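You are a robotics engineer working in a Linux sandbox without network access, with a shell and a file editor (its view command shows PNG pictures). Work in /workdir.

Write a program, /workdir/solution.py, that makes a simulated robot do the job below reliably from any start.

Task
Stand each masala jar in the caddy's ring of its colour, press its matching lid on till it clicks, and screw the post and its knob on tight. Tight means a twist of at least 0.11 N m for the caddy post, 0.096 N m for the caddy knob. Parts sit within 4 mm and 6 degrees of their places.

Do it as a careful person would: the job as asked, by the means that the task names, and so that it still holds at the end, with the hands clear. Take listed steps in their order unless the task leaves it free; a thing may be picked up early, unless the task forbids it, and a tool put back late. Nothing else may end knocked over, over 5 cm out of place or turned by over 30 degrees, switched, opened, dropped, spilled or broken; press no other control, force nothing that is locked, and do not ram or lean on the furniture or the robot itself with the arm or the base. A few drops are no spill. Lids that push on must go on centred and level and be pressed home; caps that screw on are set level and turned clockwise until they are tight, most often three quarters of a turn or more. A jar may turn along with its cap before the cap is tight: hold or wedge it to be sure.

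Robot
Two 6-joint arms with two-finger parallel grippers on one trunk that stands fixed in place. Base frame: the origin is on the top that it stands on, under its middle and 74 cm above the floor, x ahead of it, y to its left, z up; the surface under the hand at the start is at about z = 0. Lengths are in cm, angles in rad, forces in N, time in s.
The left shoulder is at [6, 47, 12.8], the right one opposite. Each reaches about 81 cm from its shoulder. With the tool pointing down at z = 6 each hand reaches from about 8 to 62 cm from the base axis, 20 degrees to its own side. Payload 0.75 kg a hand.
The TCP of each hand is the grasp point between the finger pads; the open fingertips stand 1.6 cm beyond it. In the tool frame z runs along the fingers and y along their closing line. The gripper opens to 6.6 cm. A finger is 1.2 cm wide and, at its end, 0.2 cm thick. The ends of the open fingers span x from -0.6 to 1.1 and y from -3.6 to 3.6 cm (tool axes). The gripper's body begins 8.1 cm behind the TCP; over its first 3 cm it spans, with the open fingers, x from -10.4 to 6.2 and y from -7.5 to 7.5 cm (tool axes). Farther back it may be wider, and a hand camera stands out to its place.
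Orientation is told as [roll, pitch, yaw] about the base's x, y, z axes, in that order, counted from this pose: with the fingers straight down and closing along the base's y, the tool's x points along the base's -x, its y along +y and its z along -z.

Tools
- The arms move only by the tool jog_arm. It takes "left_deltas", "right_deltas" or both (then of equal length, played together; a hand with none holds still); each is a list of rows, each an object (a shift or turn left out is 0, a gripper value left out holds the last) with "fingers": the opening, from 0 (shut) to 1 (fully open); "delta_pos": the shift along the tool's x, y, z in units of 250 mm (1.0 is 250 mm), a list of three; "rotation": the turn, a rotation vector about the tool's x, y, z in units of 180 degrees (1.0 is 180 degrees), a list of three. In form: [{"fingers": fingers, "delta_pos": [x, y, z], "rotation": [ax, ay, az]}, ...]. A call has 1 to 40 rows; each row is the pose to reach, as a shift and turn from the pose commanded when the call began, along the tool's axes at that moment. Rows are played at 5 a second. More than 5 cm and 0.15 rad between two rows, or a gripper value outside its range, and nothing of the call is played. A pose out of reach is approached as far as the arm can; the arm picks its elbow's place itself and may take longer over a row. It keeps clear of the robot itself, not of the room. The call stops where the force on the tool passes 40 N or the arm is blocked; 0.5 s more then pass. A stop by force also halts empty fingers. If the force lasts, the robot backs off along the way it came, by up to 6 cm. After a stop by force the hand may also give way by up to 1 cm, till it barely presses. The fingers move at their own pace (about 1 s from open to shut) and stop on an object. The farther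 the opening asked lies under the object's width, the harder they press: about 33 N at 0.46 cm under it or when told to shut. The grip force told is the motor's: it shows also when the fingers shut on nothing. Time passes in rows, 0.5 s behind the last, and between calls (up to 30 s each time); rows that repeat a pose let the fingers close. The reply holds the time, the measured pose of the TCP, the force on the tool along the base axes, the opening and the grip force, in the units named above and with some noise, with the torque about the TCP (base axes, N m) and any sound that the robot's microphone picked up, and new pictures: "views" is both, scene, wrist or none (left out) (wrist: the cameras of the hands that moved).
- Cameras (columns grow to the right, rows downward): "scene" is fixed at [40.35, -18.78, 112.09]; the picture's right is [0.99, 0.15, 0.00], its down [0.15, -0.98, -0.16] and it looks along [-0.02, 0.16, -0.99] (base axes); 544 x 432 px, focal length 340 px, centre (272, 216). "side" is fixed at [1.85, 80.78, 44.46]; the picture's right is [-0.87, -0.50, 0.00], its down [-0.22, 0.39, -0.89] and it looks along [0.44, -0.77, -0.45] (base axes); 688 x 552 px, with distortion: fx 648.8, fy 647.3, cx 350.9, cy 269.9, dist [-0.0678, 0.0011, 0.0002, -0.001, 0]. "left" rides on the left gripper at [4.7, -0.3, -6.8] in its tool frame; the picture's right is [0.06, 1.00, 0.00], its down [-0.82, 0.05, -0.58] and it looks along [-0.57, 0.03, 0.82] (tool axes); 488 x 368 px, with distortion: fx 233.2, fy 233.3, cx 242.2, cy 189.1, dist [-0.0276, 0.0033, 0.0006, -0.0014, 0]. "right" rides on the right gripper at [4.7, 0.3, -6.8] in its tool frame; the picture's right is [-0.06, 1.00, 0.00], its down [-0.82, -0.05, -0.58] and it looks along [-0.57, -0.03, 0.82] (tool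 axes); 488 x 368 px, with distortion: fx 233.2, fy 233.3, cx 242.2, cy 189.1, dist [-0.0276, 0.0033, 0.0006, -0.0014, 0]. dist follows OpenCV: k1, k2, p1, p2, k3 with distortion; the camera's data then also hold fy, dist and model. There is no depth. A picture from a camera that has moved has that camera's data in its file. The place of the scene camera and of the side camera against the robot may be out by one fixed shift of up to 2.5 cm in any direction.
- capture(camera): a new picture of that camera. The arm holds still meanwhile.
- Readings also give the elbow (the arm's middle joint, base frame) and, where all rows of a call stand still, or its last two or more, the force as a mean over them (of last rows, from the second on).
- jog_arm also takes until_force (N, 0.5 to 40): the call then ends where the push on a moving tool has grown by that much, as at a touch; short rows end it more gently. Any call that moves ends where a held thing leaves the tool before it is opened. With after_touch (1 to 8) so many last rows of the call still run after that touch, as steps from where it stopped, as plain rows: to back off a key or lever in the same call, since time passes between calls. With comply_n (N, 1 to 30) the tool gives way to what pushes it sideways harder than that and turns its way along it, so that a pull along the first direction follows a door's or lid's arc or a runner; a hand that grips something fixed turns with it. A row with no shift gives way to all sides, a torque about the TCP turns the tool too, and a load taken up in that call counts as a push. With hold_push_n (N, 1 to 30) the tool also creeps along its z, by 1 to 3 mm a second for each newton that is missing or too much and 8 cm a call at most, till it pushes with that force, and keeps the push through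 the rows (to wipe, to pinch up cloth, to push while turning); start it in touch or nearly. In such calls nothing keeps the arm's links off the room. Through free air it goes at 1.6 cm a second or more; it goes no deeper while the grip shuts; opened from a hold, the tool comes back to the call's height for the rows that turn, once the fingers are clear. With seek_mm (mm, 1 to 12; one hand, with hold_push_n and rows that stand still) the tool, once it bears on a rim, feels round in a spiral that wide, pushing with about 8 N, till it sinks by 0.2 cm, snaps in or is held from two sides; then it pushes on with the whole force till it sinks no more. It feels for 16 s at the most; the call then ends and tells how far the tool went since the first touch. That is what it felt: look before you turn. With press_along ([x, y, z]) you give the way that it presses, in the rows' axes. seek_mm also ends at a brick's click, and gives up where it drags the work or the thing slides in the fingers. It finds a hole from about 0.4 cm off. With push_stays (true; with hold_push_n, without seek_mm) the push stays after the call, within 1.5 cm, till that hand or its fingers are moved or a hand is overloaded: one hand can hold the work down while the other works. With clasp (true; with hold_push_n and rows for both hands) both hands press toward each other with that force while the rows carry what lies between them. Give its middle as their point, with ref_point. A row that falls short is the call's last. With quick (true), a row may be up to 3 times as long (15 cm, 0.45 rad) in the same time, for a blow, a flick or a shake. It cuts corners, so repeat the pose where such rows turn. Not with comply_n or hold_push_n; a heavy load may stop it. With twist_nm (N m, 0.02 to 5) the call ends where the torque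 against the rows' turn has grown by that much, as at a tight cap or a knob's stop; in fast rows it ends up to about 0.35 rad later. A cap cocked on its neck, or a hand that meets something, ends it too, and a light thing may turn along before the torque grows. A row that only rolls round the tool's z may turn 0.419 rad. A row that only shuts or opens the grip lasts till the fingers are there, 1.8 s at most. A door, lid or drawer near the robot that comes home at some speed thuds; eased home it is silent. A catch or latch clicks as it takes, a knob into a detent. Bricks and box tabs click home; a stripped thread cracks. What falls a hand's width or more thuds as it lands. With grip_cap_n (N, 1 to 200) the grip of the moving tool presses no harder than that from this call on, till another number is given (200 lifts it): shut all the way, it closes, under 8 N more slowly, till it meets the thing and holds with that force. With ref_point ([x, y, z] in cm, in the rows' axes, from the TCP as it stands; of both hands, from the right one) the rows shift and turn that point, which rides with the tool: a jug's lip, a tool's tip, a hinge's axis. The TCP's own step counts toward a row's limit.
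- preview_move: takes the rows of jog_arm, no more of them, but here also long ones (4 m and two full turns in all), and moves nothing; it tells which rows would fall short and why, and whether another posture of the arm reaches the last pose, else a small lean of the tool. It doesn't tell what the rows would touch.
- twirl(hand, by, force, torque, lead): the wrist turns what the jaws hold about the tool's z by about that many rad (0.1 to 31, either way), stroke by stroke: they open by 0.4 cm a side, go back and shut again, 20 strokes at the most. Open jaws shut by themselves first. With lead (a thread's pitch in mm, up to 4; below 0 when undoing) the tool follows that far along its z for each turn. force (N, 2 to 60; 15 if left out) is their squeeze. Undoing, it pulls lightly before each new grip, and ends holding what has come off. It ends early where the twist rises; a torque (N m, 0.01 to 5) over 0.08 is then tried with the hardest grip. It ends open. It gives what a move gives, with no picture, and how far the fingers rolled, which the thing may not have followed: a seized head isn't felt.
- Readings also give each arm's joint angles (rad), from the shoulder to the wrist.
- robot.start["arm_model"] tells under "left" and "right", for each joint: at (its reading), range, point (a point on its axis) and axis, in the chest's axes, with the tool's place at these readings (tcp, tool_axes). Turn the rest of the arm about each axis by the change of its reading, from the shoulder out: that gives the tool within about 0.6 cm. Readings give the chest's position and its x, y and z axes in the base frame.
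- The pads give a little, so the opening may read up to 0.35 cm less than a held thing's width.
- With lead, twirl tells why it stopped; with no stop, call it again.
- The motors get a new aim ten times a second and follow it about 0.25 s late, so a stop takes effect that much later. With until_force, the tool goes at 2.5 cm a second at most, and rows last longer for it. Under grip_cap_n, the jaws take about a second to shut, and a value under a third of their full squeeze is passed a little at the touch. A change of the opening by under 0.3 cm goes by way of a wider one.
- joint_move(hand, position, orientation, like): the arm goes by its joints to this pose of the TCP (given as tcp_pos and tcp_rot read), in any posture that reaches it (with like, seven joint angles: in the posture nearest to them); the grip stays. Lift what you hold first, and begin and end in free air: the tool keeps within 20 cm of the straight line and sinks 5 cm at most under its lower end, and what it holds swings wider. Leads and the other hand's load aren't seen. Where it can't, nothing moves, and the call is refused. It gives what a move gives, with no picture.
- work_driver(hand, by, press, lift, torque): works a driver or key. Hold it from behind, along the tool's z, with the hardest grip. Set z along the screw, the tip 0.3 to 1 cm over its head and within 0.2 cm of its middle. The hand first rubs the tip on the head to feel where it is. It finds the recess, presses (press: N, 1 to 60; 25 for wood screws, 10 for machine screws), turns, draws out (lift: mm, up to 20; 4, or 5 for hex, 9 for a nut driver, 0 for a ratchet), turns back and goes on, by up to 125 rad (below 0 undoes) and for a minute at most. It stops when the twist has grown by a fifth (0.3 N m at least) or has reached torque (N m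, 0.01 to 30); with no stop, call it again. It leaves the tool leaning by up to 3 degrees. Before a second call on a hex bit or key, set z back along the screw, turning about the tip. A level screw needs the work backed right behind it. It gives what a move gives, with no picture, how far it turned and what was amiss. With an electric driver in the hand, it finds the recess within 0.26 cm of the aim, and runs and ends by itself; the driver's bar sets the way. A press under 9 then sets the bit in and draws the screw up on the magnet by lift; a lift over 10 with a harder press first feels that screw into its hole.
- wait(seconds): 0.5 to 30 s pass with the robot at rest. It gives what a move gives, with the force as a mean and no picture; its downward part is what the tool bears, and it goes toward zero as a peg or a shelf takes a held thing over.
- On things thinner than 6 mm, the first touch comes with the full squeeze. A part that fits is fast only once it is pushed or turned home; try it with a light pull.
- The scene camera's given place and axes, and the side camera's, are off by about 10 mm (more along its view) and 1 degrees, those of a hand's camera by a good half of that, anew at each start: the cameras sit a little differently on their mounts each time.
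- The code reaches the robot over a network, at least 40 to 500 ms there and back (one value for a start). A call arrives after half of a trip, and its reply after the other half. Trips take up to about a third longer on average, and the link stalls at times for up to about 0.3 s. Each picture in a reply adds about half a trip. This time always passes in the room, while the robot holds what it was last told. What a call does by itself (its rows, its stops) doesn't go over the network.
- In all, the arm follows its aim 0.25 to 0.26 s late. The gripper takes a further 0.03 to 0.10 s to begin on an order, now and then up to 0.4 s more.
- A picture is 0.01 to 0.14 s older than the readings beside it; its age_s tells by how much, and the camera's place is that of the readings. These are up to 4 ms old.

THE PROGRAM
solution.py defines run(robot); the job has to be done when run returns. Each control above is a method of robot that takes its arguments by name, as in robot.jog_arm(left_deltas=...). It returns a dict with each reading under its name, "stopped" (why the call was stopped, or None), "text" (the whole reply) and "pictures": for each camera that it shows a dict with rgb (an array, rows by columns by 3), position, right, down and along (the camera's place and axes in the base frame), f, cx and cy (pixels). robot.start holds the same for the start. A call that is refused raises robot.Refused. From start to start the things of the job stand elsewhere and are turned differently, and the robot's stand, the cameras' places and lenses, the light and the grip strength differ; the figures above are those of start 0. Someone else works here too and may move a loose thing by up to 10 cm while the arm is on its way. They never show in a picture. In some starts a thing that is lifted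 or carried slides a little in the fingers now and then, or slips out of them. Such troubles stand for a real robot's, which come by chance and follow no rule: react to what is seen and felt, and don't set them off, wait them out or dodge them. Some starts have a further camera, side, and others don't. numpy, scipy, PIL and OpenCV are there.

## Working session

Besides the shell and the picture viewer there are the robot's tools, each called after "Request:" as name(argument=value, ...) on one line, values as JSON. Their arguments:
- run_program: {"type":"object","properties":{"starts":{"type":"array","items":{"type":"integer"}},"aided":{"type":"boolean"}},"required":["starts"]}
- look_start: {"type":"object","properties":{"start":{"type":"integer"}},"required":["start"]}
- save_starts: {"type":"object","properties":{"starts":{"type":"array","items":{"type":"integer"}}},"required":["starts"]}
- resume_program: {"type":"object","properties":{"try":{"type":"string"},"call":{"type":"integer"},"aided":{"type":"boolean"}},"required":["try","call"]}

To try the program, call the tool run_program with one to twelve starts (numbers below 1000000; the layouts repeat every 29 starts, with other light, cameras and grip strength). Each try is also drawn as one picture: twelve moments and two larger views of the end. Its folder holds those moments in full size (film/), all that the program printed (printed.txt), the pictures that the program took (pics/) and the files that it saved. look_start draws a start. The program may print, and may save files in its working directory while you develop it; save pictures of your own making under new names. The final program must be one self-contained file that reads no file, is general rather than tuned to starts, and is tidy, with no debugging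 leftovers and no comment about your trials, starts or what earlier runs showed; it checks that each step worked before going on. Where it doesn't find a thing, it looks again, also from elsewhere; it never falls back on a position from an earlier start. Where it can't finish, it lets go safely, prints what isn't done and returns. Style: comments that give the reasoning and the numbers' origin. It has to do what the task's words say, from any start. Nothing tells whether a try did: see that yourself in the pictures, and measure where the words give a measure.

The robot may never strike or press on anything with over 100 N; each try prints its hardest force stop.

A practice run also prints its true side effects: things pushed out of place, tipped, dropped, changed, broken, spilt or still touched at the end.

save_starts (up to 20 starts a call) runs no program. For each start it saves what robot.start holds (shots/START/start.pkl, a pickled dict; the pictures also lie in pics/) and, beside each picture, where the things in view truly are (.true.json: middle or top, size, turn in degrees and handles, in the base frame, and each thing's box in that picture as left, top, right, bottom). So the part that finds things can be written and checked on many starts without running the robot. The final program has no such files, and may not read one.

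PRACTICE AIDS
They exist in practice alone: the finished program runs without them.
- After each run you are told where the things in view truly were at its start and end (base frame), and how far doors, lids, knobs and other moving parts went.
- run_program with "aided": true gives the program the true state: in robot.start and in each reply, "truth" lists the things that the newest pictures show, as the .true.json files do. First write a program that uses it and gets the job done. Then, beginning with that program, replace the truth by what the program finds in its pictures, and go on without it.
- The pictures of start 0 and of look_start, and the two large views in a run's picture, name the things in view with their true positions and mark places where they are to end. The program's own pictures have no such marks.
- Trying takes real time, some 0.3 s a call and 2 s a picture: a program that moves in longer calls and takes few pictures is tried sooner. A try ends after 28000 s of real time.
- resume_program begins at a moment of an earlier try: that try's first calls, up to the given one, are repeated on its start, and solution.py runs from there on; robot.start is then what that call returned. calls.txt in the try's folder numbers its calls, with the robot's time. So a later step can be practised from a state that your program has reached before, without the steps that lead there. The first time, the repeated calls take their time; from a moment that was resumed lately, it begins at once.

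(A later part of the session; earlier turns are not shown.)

View /workdir/tmp/a.png

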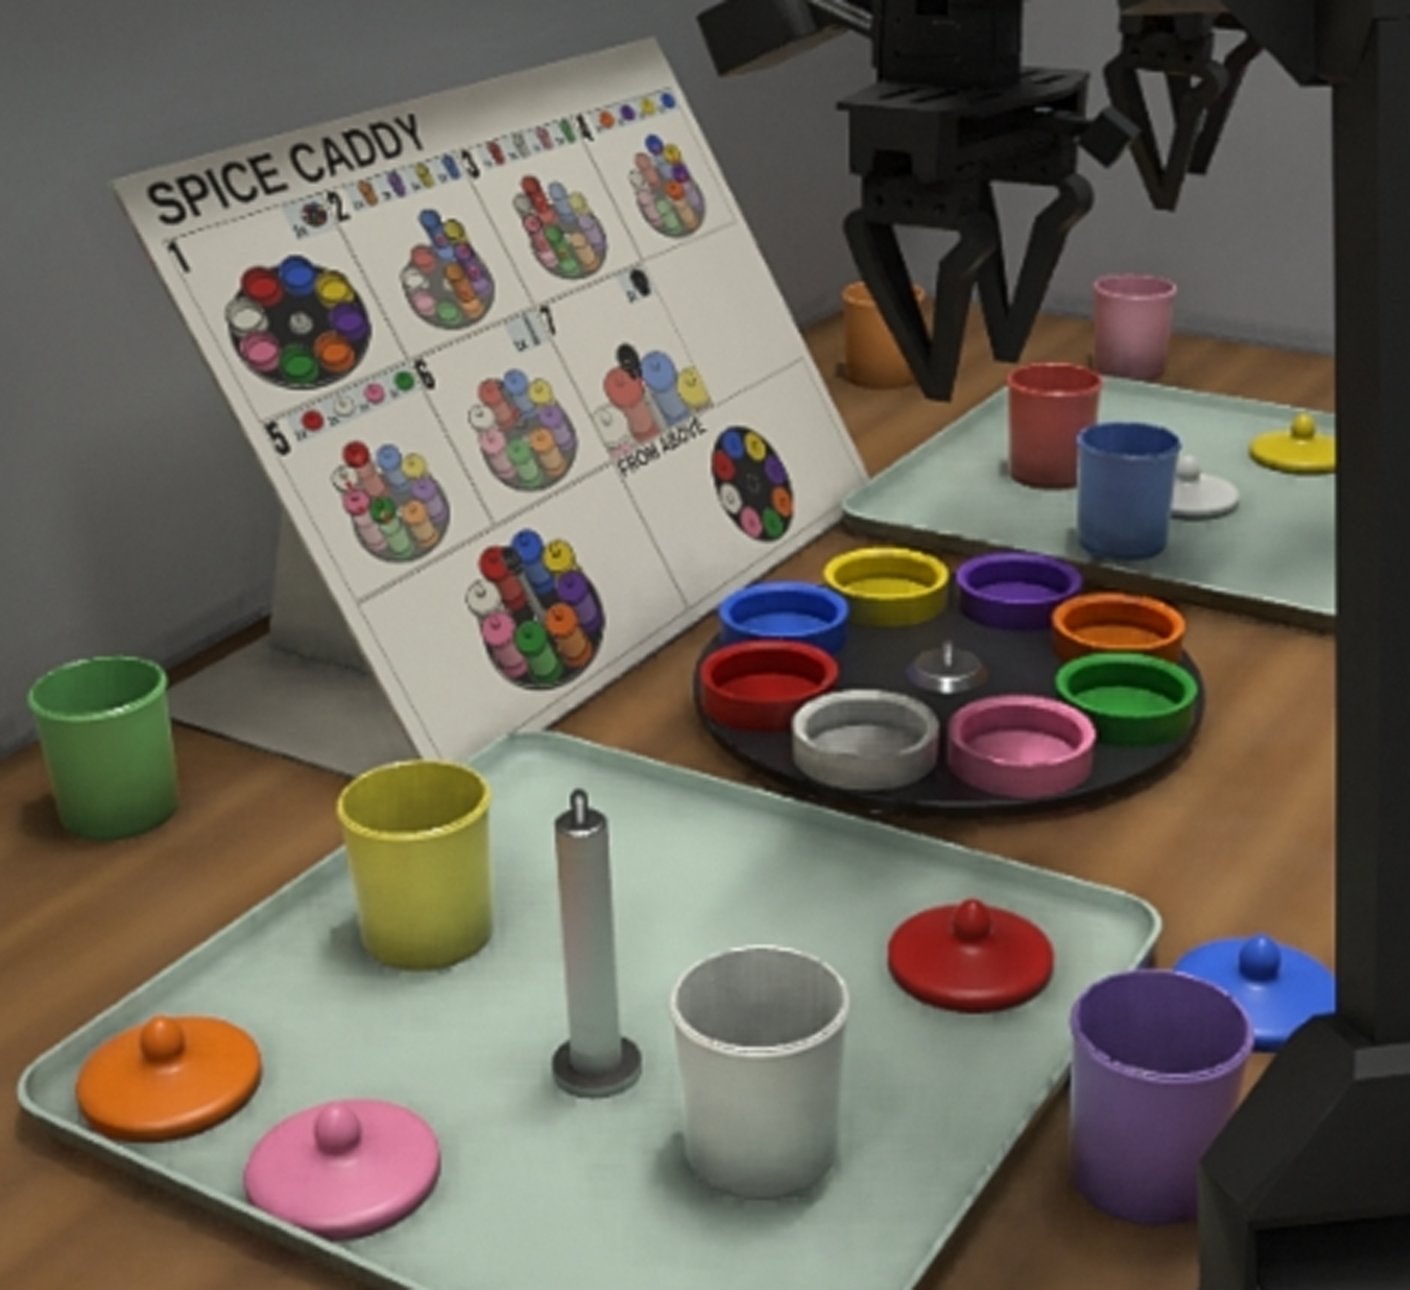

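View /workdir/tmp/b.png

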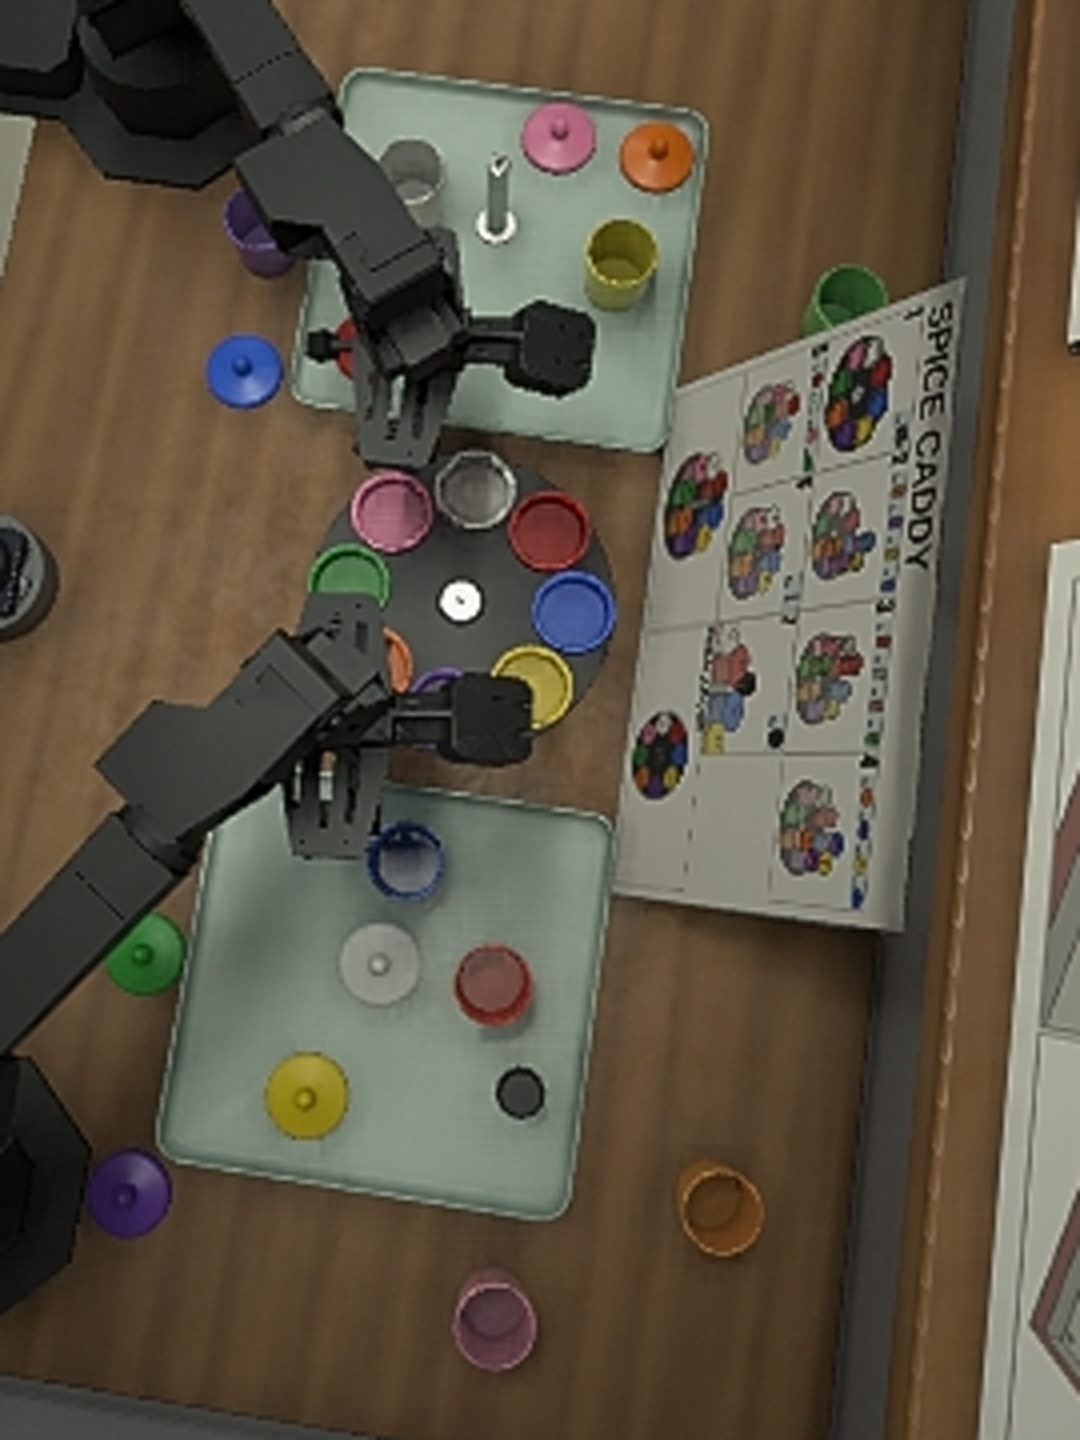

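View /workdir/tmp/c.png

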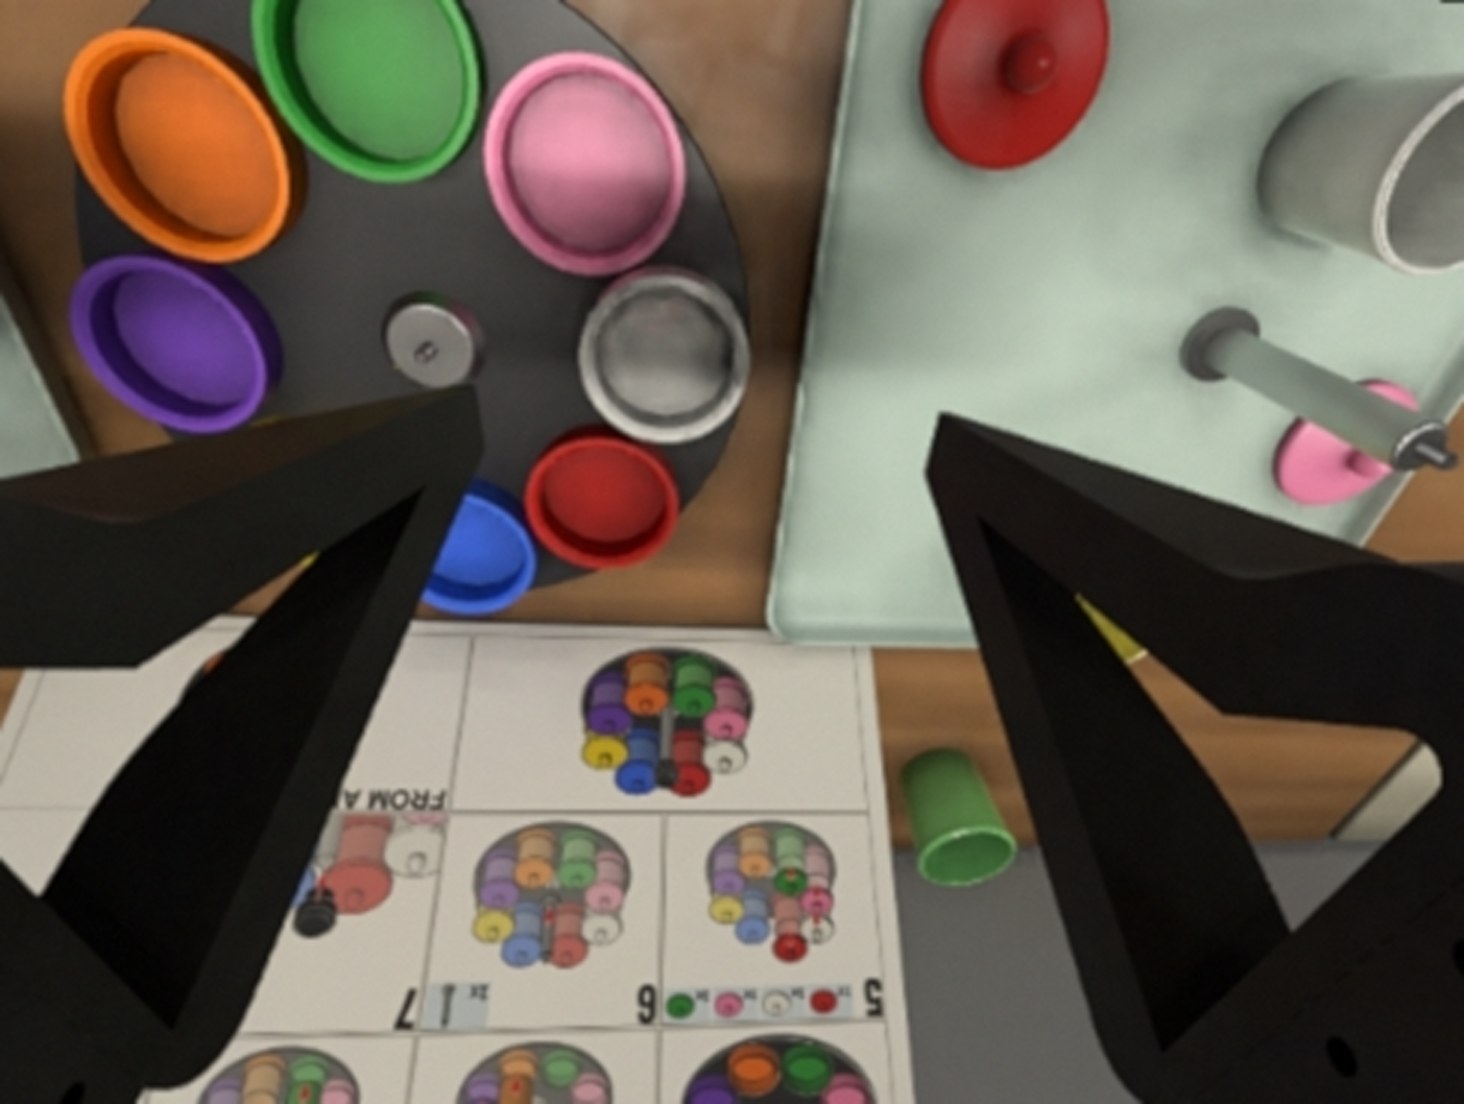

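View /workdir/tmp/d.png

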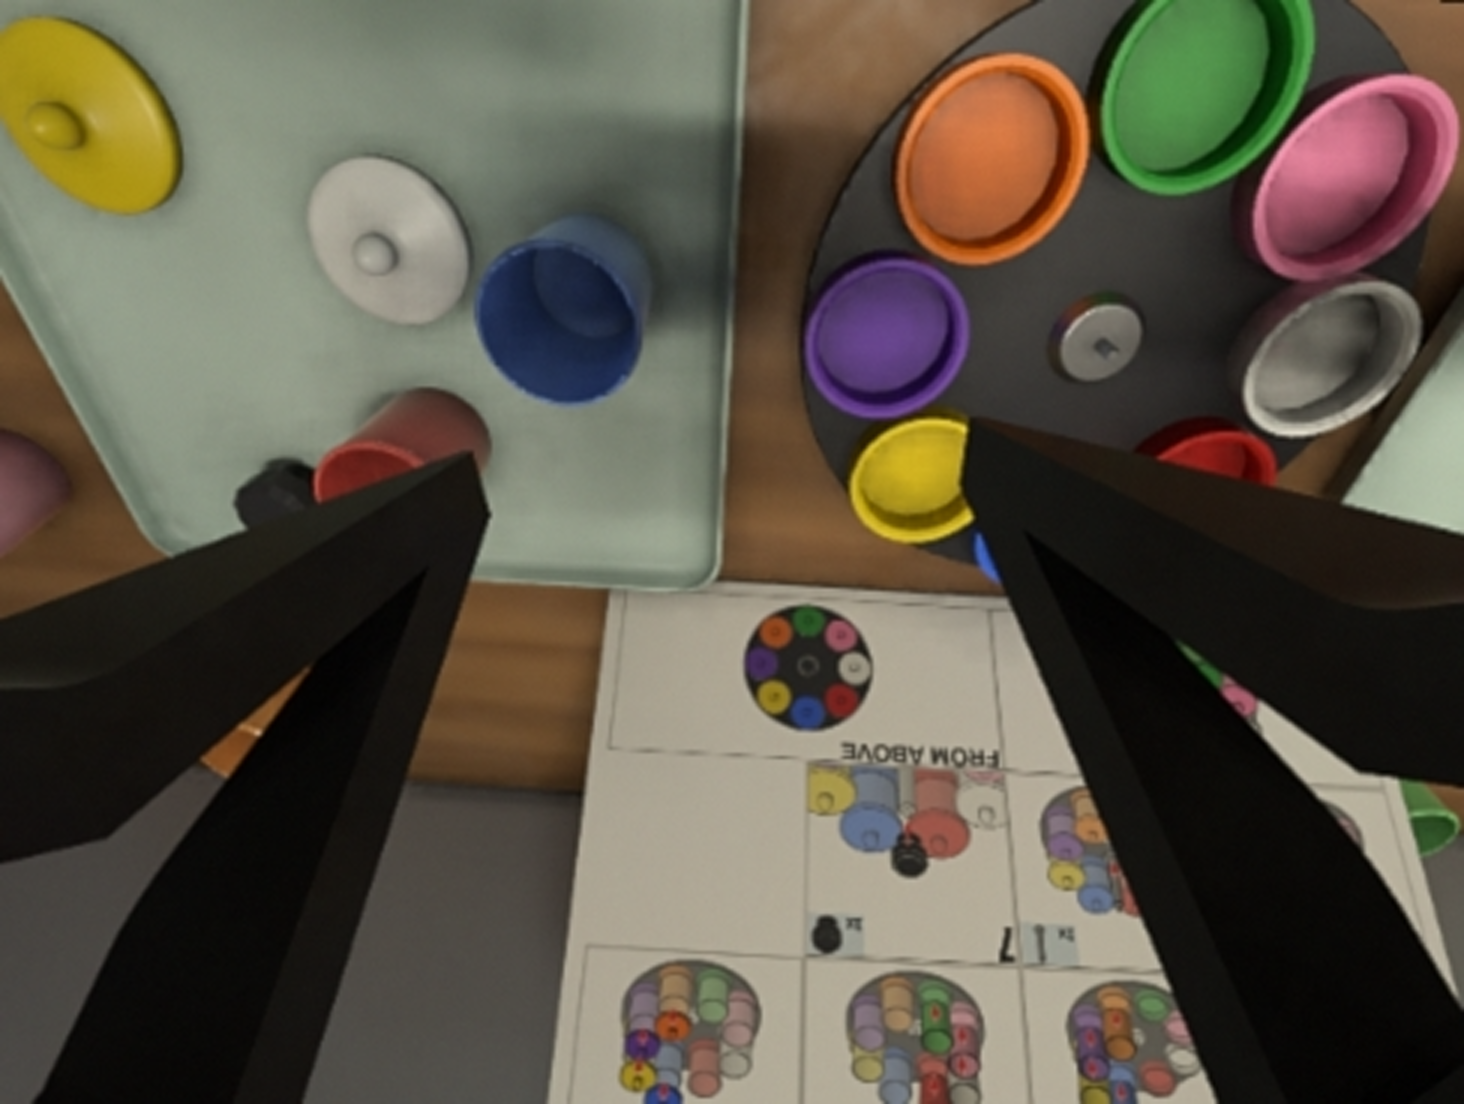

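```bash
cd /workdir; python3 - <<'E'
import cv2, numpy as np
for k in range(0,29,6):
    ims=[]
    for s in range(k,min(k+6,29)):
        im=cv2.imread(f'shots/{s}/pics/000_scene.png'); 
        print(s,im.shape)
        im=cv2.resize(im,(544,432))
        cv2.putText(im,str(s),(5,25),0,1,(0,255,255),2); ims.append(im)
    while len(ims)<6: ims.append(np.zeros_like(ims[0]))
    cv2.imwrite(f'tmp/m{k//6}.png',np.vstack([np.hstack(ims[:3]),np.hstack(ims[3:])]))
E
```

```text
0 (432, 544, 3)
1 (432, 544, 3)
2 (432, 544, 3)
3 (432, 544, 3)
4 (432, 544, 3)
5 (432, 544, 3)
6 (432, 544, 3)
7 (432, 544, 3)
8 (432, 544, 3)
9 (432, 544, 3)
10 (432, 544, 3)
11 (432, 544, 3)
12 (432, 544, 3)
13 (432, 544, 3)
14 (432, 544, 3)
15 (432, 544, 3)
16 (432, 544, 3)
17 (432, 544, 3)
18 (432, 544, 3)
19 (432, 544, 3)
20 (432, 544, 3)
21 (432, 544, 3)
22 (432, 544, 3)
23 (432, 544, 3)
24 (432, 544, 3)
25 (432, 544, 3)
26 (432, 544, 3)
27 (432, 544, 3)
28 (432, 544, 3)
```

View /workdir/tmp/m0.png

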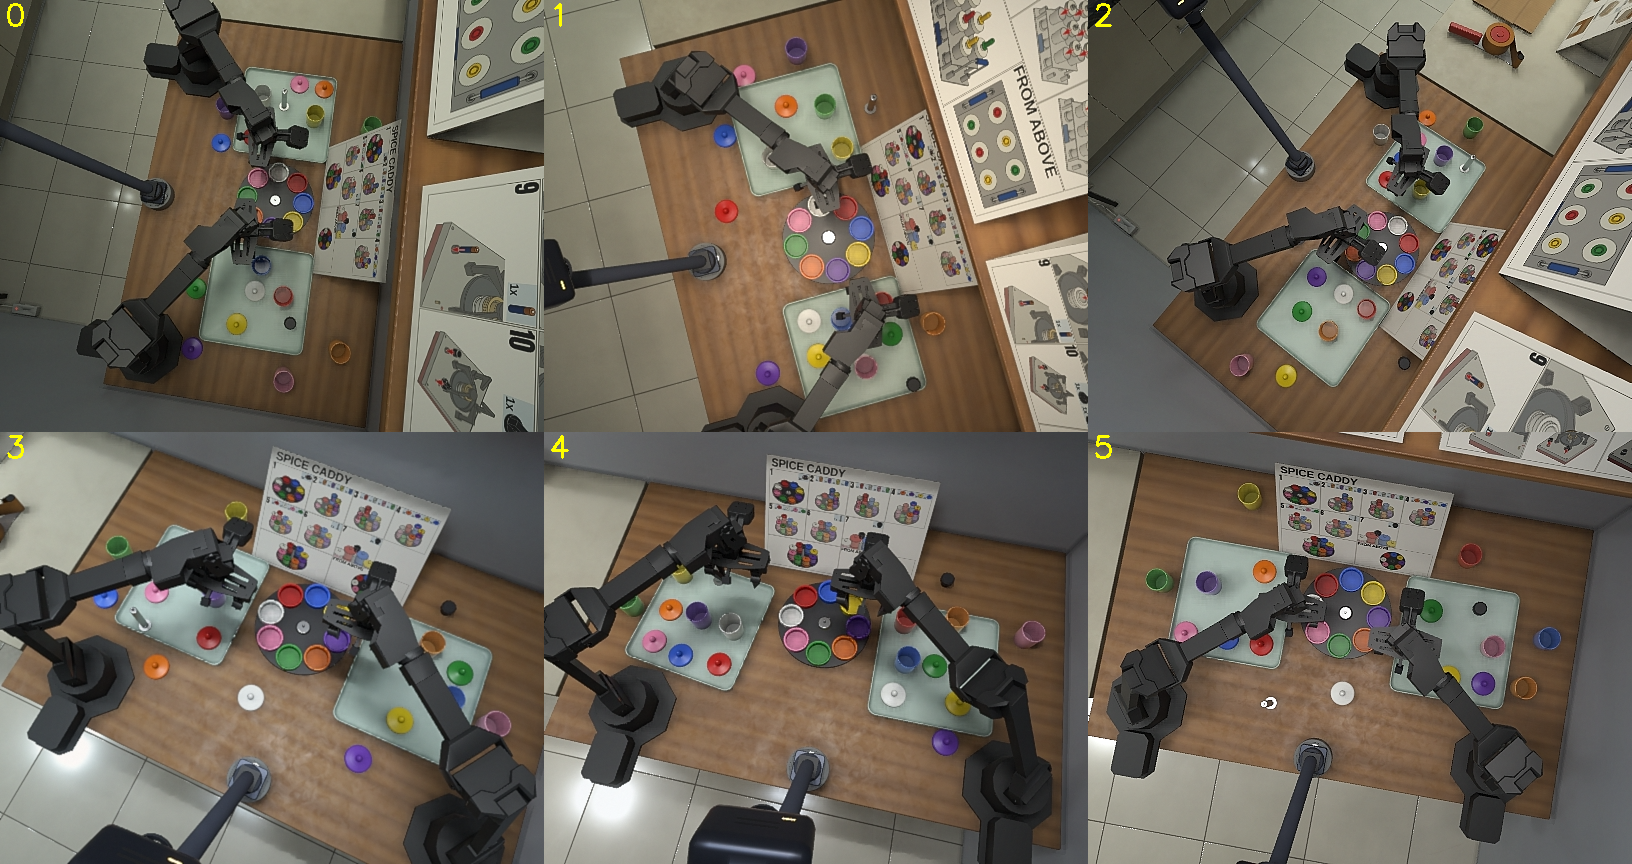

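View /workdir/tmp/m1.png

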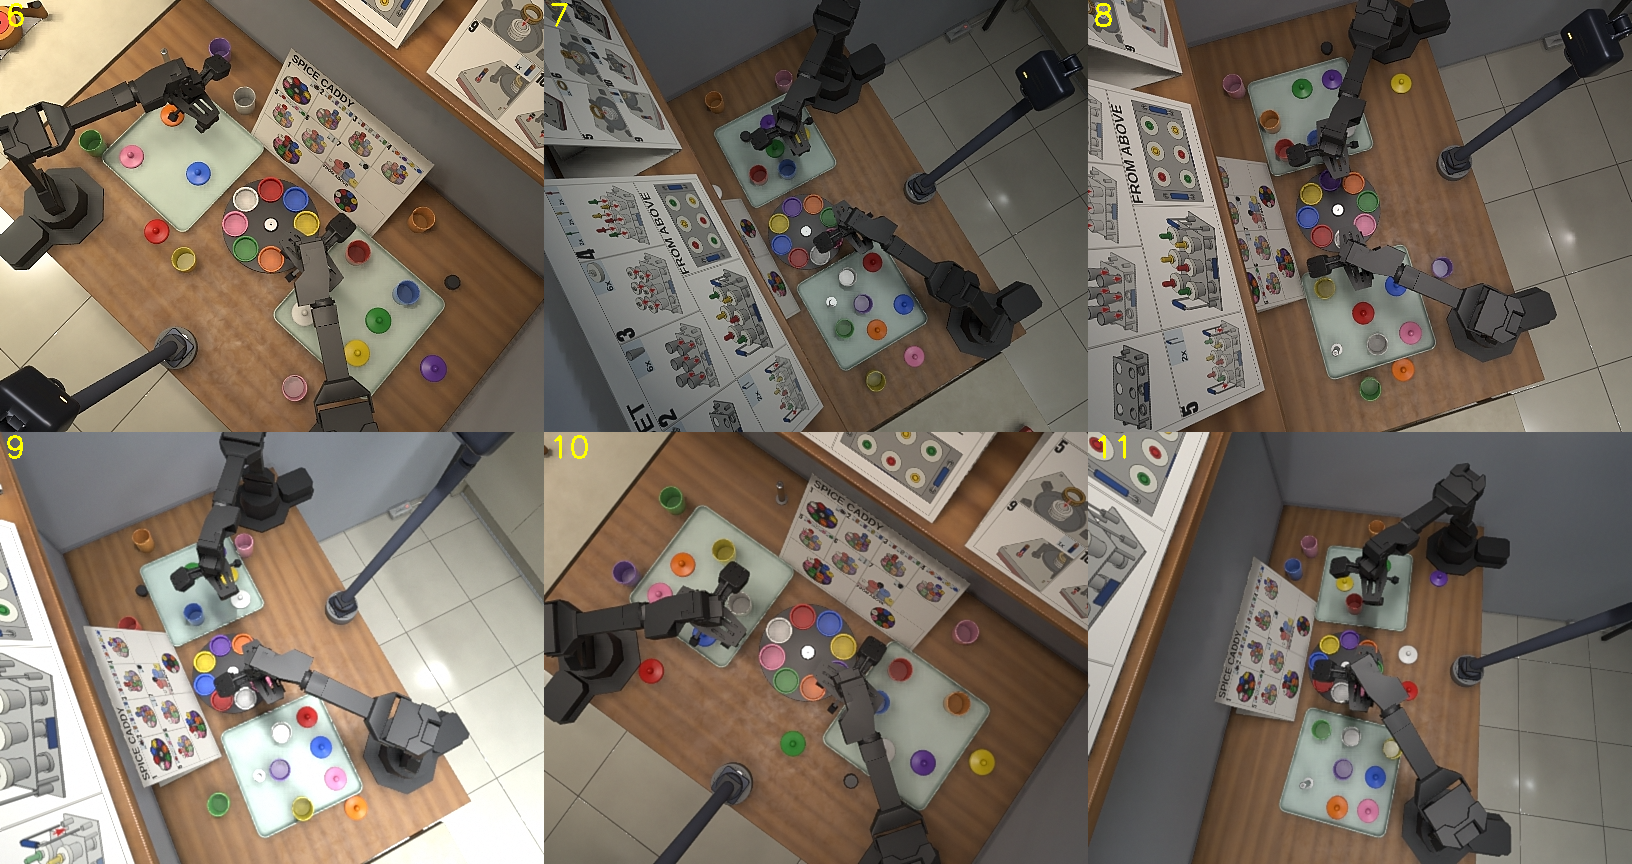

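View /workdir/tmp/m2.png

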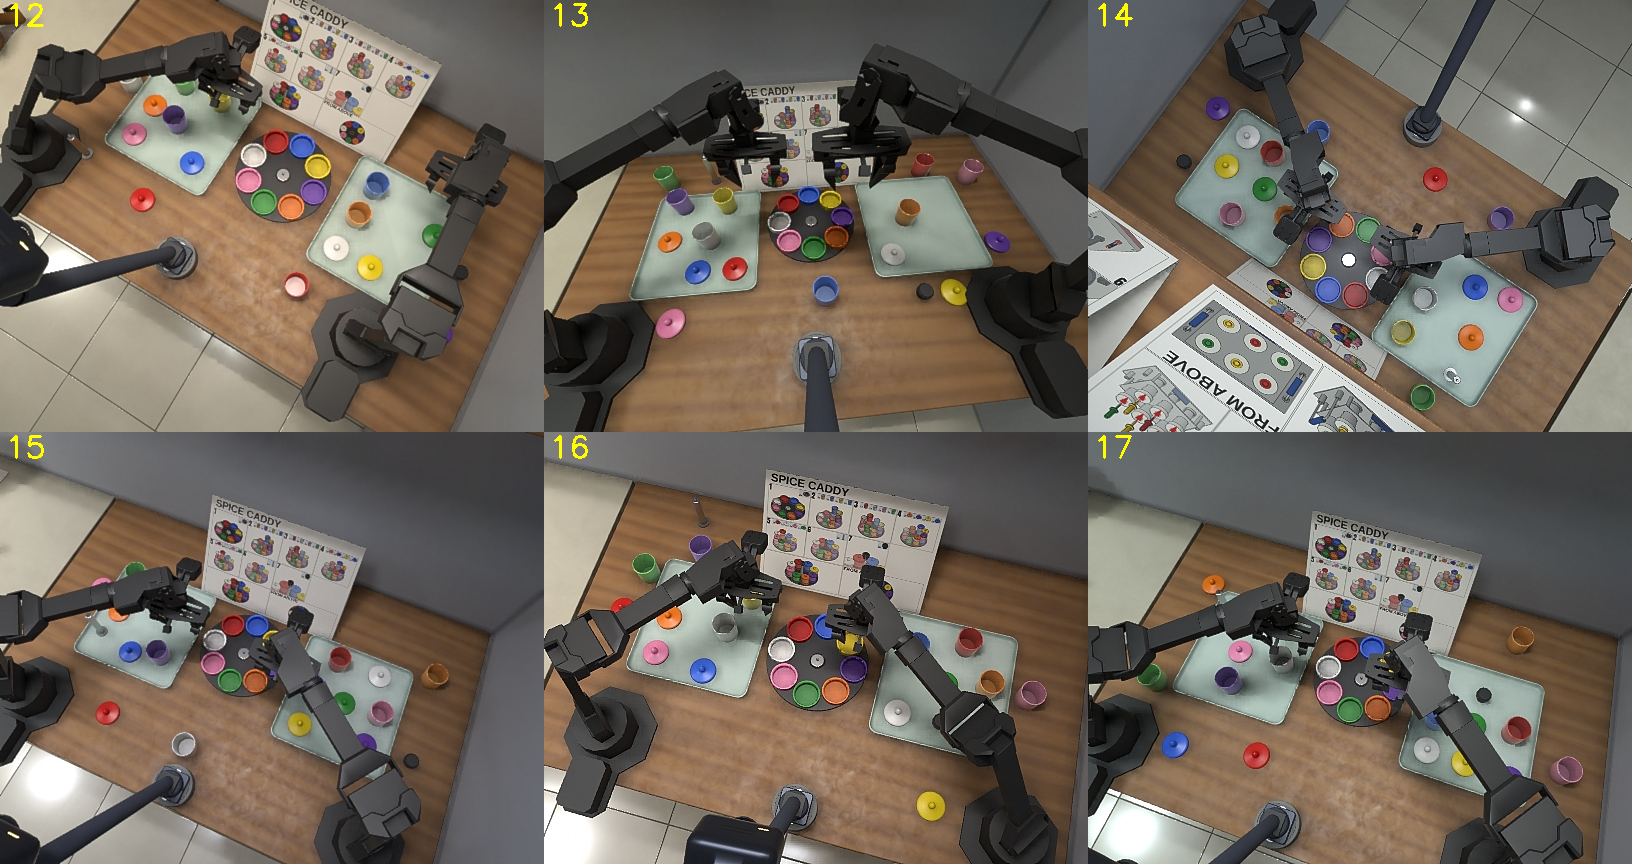

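View /workdir/tmp/m3.png

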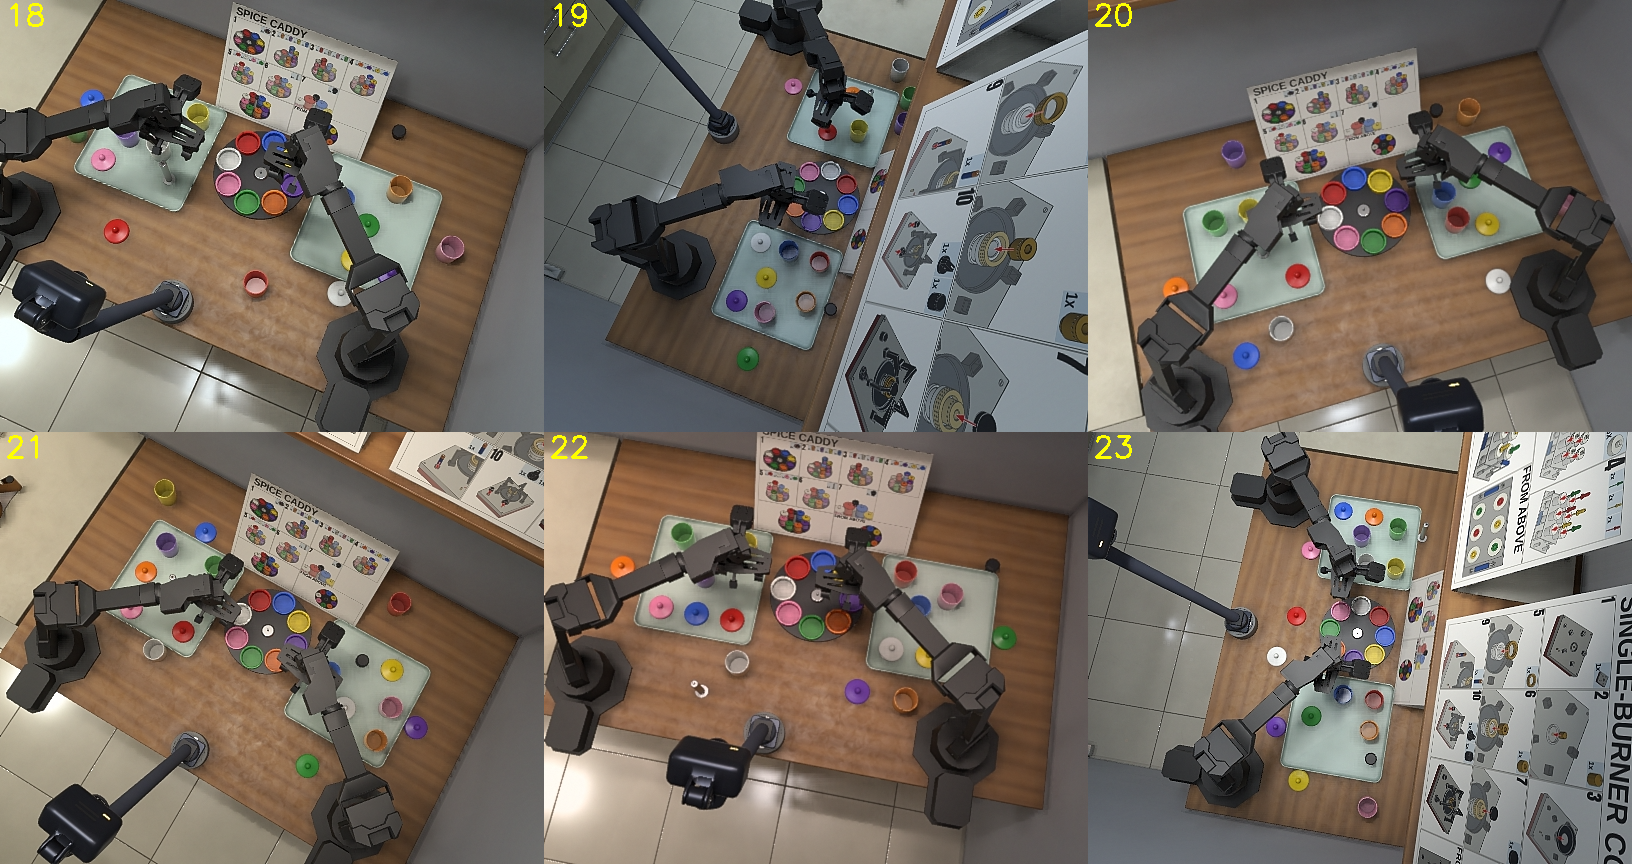

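View /workdir/tmp/m4.png

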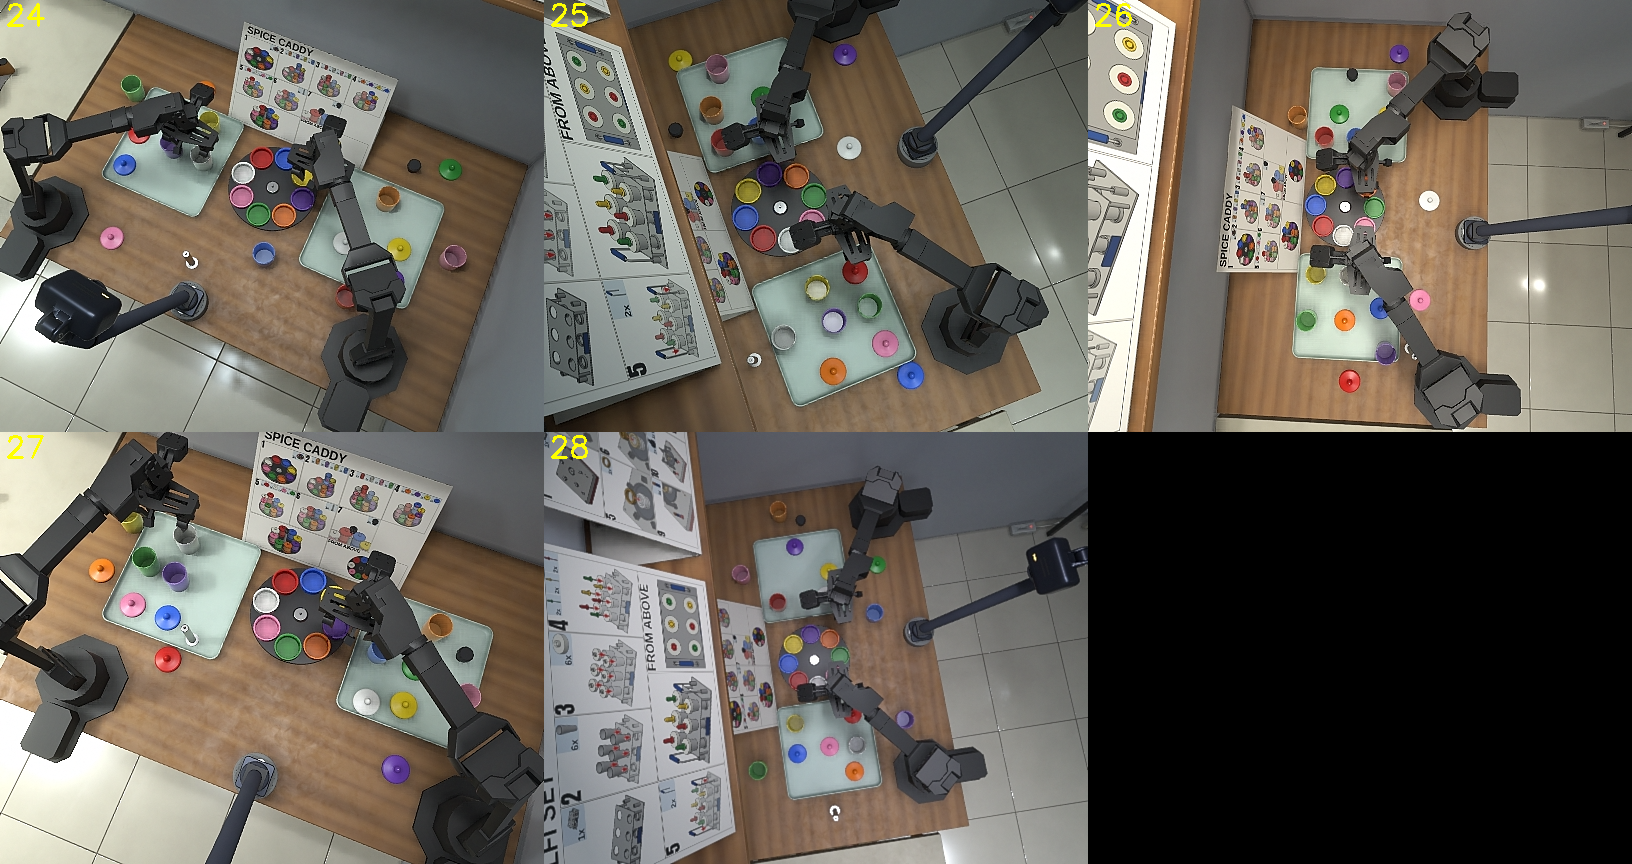

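```bash
cd /workdir; python3 - <<'E'
import json,pickle,numpy as np,cv2
np.set_printoptions(precision=1,suppress=True,linewidth=200)
im=np.full((900,1500,3),255,np.uint8)
def px(x,y): return int(750-y*10),int(800-x*10)
for x in range(0,81,10): cv2.line(im,px(x,-70),px(x,70),(220,220,220)); cv2.putText(im,str(x),px(x,74),0,.5,(0,0,0))
for y in range(-70,71,10): cv2.line(im,px(0,y),px(80,y),(220,220,220)); cv2.putText(im,str(y),px(-4,y),0,.5,(0,0,0))
for s in range(29):
    st=pickle.load(open(f'shots/{s}/start.pkl','rb'))
    seen={}
    for c in ['scene','side','left','right']:
        try: t=json.load(open(f'shots/{s}/pics/000_{c}.true.json'))
        except: continue
        for th in t['things']:
            seen[(th['name'],tuple(th['centre']))]=th
    P=np.array([k[1][:2] for k in seen if 'jar' in k[0]])
    D=np.linalg.norm(P[:,None]-P[None],axis=2)+np.eye(len(P))*99
    pc=st['pictures']
    print(s,'scene',pc['scene']['position'],pc['scene']['f'],'side' in pc and pc['side']['position'],'sh',st['arm_model']['left']['point'][1],st['arm_model']['right']['point'][1],st['chest position'],'mind %.1f'%D.min(), 'f',pc['left']['f'],pc['right']['f'],pc['left']['rgb'].shape, st['left_tcp_pos'],st['right_tcp_pos'])
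    for k in seen:
        col={'spice caddy':(0,0,0),'masala jar':(255,0,0),'masala jar lid':(0,0,255)}[k[0]]
        cv2.circle(im,px(*k[1][:2]),4,col,-1)
        cv2.putText(im,str(s),px(k[1][0],k[1][1]-.5),0,.3,col)
cv2.circle(im,px(6,47),100,(0,150,0));cv2.circle(im,px(6,-47),100,(0,150,0))
cv2.imwrite('tmp/a.png',im)
E
```

```text
0 scene [ 40.4 -18.8 112.1] 339.7 [ 1.9 80.8 44.5] sh [6.0, 47.0, 0.0] [6.0, -47.0, 0.0] [-0.0, 0.01, 12.8] mind 8.2 f 233.2 233.2 (368, 488, 3) [32.81, 12.93, 21.43] [33.26, -11.6, 24.18]
1 scene [ 28.5  -8.  149.7] 547.9 [-18.8 -51.6  81.6] sh [6.0, 47.0, 0.0] [6.0, -47.0, 0.0] [-0.0, 0.01, 12.8] mind 8.6 f 233.2 233.2 (368, 488, 3) [33.85, 9.7, 21.37] [35.78, -21.46, 21.53]
2 scene [ 43.7 -26.2 117.4] 348.7 [ 5.5 89.1 36.6] sh [6.0, 47.0, 0.0] [6.0, -47.0, 0.0] [-0.0, -0.01, 12.79] mind 8.6 f 233.2 233.2 (368, 488, 3) [33.8, 10.04, 21.39] [31.51, -15.82, 27.08]
3 scene [  0.5  -9.4 112.2] 451.7 [12.1 98.5 44.2] sh [6.0, 47.0, 0.0] [6.0, -47.0, 0.0] [-0.01, 0.0, 12.79] mind 8.9 f 233.2 233.2 (368, 488, 3) [30.01, 18.71, 25.58] [33.67, -10.41, 24.15]
4 scene [ -6.2  -4.4 110.2] 433.3 [ 7.3 95.2 47.8] sh [6.0, 47.0, 0.0] [6.0, -47.0, 0.0] [-0.01, -0.01, 12.8] mind 7.9 f 233.2 233.2 (368, 488, 3) [35.07, 22.7, 23.99] [34.94, -5.07, 21.31]
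5 scene [ 20.1  -9.9 152.7] 561.9 [-22.6 150.9  76.8] sh [6.0, 47.0, 0.0] [6.0, -47.0, 0.0] [0.02, -0.01, 12.81] mind 9.5 f 233.2 233.2 (368, 488, 3) [34.21, 8.23, 21.35] [30.99, -16.87, 28.2]
6 scene [ 13.9 -18.7 150.4] 593.5 [-48.6  92.8  67.7] sh [6.0, 47.0, 0.0] [6.0, -47.0, 0.0] [0.0, 0.0, 12.82] mind 9.0 f 233.2 233.2 (368, 488, 3) [41.85, 30.94, 21.45] [33.24, -11.81, 21.42]
7 scene [ 46.5  11.5 152.9] 467.9 [-37.9 192.6  91.5] sh [6.0, 47.0, 0.0] [6.0, -47.0, 0.0] [0.0, 0.02, 12.8] mind 9.1 f 233.2 233.2 (368, 488, 3) [28.76, 2.01, 21.27] [30.88, -28.19, 26.67]
8 scene [ 37.7  30.5 151. ] 510.2 [-13.2 -22.4 143.3] sh [6.0, 47.0, 0.0] [6.0, -47.0, 0.0] [0.01, 0.01, 12.79] mind 9.6 f 233.2 233.2 (368, 488, 3) [36.31, 20.59, 21.5] [34.53, -7.14, 21.38]
9 scene [ 37.6  31.4 116.6] 380.4 [ 6.7 99.4 37.5] sh [6.0, 47.0, 0.0] [6.0, -47.0, 0.0] [-0.0, -0.01, 12.81] mind 9.5 f 233.2 233.2 (368, 488, 3) [32.67, 13.08, 21.47] [32.07, -14.63, 21.46]
10 scene [ 25.7  -4.3 152.1] 593.5 [ 5.6 94.6 38.2] sh [6.0, 47.0, 0.0] [6.0, -47.0, 0.0] [0.01, 0.0, 12.78] mind 9.0 f 233.2 233.2 (368, 488, 3) [28.74, 20.64, 30.85] [34.13, -8.83, 21.4]
11 scene [ 29.1  31.2 108.9] 335.8 [-23.7 106.7  62. ] sh [6.0, 47.0, 0.0] [6.0, -47.0, 0.0] [-0.0, 0.0, 12.8] mind 9.1 f 233.2 233.2 (368, 488, 3) [32.2, 14.44, 25.65] [32.89, -12.66, 25.13]
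12 scene [ -4.7 -28.8 112.5] 460.3 [39.1 81.8 38.9] sh [6.0, 47.0, 0.0] [6.0, -47.0, 0.0] [-0.0, -0.0, 12.8] mind 8.8 f 233.2 233.2 (368, 488, 3) [34.92, 4.59, 21.34] [39.5, -46.97, 20.8]
13 scene [-6.6 -0.9 62.4] 241.4 [49.9 87.7 43. ] sh [6.0, 47.0, 0.0] [6.0, -47.0, 0.0] [0.01, 0.02, 12.8] mind 8.9 f 233.2 233.2 (368, 488, 3) [33.7, 10.34, 21.37] [26.88, -10.44, 26.69]
14 scene [ 47.4  10.8 146.4] 561.6 [-49.  131.5  84. ] sh [6.0, 47.0, 0.0] [6.0, -47.0, 0.0] [0.02, 0.01, 12.8] mind 8.9 f 233.2 233.2 (368, 488, 3) [32.63, 13.27, 21.44] [34.06, -8.99, 21.36]
15 scene [ -0.1 -22.7 113.8] 421.8 [-35.5  65.   57.2] sh [6.0, 47.0, 0.0] [6.0, -47.0, 0.0] [0.01, 0.01, 12.81] mind 8.6 f 233.2 233.2 (368, 488, 3) [33.37, 11.28, 21.42] [31.37, -16.16, 21.47]
16 scene [-13.5 -11.6 141. ] 593.5 [-56.4  95.5  50.1] sh [6.0, 47.0, 0.0] [6.0, -47.0, 0.0] [-0.01, 0.01, 12.81] mind 9.6 f 233.2 233.2 (368, 488, 3) [36.9, 19.37, 21.49] [34.85, -5.59, 21.33]
17 scene [ -0.2 -20.1 112. ] 447.1 [-28.9  59.8  56.9] sh [6.0, 47.0, 0.0] [6.0, -47.0, 0.0] [0.0, 0.01, 12.79] mind 7.8 f 233.2 233.2 (368, 488, 3) [34.02, 9.1, 21.29] [30.0, -18.5, 26.75]
18 scene [-13.3 -31.  144.6] 593.5 [33.3 90.3 41.5] sh [6.0, 47.0, 0.0] [6.0, -47.0, 0.0] [0.01, -0.0, 12.82] mind 8.4 f 233.2 233.2 (368, 488, 3) [27.51, 8.57, 27.56] [29.5, -19.46, 29.99]
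19 scene [ 49.1 -47.  112.2] 357.5 [-13.9  -9.5 144.8] sh [6.0, 47.0, 0.0] [6.0, -47.0, 0.0] [0.02, -0.0, 12.81] mind 9.3 f 233.2 233.2 (368, 488, 3) [34.88, 5.12, 21.32] [33.27, -25.28, 27.21]
20 scene [ -8.6   8.4 145.3] 580.8 [-32.1  58.8  52.8] sh [6.0, 47.0, 0.0] [6.0, -47.0, 0.0] [0.02, 0.01, 12.79] mind 7.6 f 233.2 233.2 (368, 488, 3) [32.57, 13.47, 25.23] [36.29, -20.52, 21.48]
21 scene [ 12.5 -20.1 148.9] 527.4 [  7.3 -52.2  98.9] sh [6.0, 47.0, 0.0] [6.0, -47.0, 0.0] [0.01, 0.01, 12.8] mind 9.3 f 233.2 233.2 (368, 488, 3) [33.55, 10.71, 21.37] [30.51, -17.75, 24.39]
22 scene [-13.9 -13.4 150.3] 593.5 [-36.4  71.3  53. ] sh [6.0, 47.0, 0.0] [6.0, -47.0, 0.0] [0.01, -0.01, 12.8] mind 9.0 f 233.2 233.2 (368, 488, 3) [33.09, 11.99, 21.46] [32.26, -14.23, 21.43]
23 scene [ 42.4 -29.4 148.9] 453.3 [-27.6 130.5 113.7] sh [6.0, 47.0, 0.0] [6.0, -47.0, 0.0] [0.0, -0.01, 12.79] mind 9.5 f 233.2 233.2 (368, 488, 3) [32.52, 13.63, 21.42] [32.96, -12.53, 21.43]
24 scene [ -9.8 -31.5 147.5] 551.9 [-33.4  63.5  54.4] sh [6.0, 47.0, 0.0] [6.0, -47.0, 0.0] [0.0, 0.02, 12.8] mind 8.9 f 233.2 233.2 (368, 488, 3) [32.97, 12.49, 21.37] [37.27, -18.73, 21.47]
25 scene [ 46.   41.3 148.4] 593.5 [-59.1 146.6  67.1] sh [6.0, 47.0, 0.0] [6.0, -47.0, 0.0] [0.01, -0.01, 12.79] mind 8.8 f 233.2 233.2 (368, 488, 3) [28.96, 20.31, 29.97] [34.68, -6.56, 21.33]
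26 scene [ 33.8  11.6 117. ] 367.2 [ 8.1 87.8 37.2] sh [6.0, 47.0, 0.0] [6.0, -47.0, 0.0] [-0.01, -0.01, 12.79] mind 9.3 f 233.2 233.2 (368, 488, 3) [33.54, 10.76, 25.05] [32.96, -12.47, 21.43]
27 scene [  5.4  -3.3 108.7] 447.3 [ 30.5 101.3  33.9] sh [6.0, 47.0, 0.0] [6.0, -47.0, 0.0] [0.01, -0.0, 12.81] mind 8.6 f 233.2 233.2 (368, 488, 3) [41.12, 34.52, 24.77] [34.29, -8.31, 21.35]
28 scene [ 37.3  19.3 151.6] 429.5 [ 7.3 90.  53.9] sh [6.0, 47.0, 0.0] [6.0, -47.0, 0.0] [-0.0, -0.01, 12.8] mind 8.9 f 233.2 233.2 (368, 488, 3) [31.32, 16.36, 27.46] [27.32, -9.23, 26.31]
```

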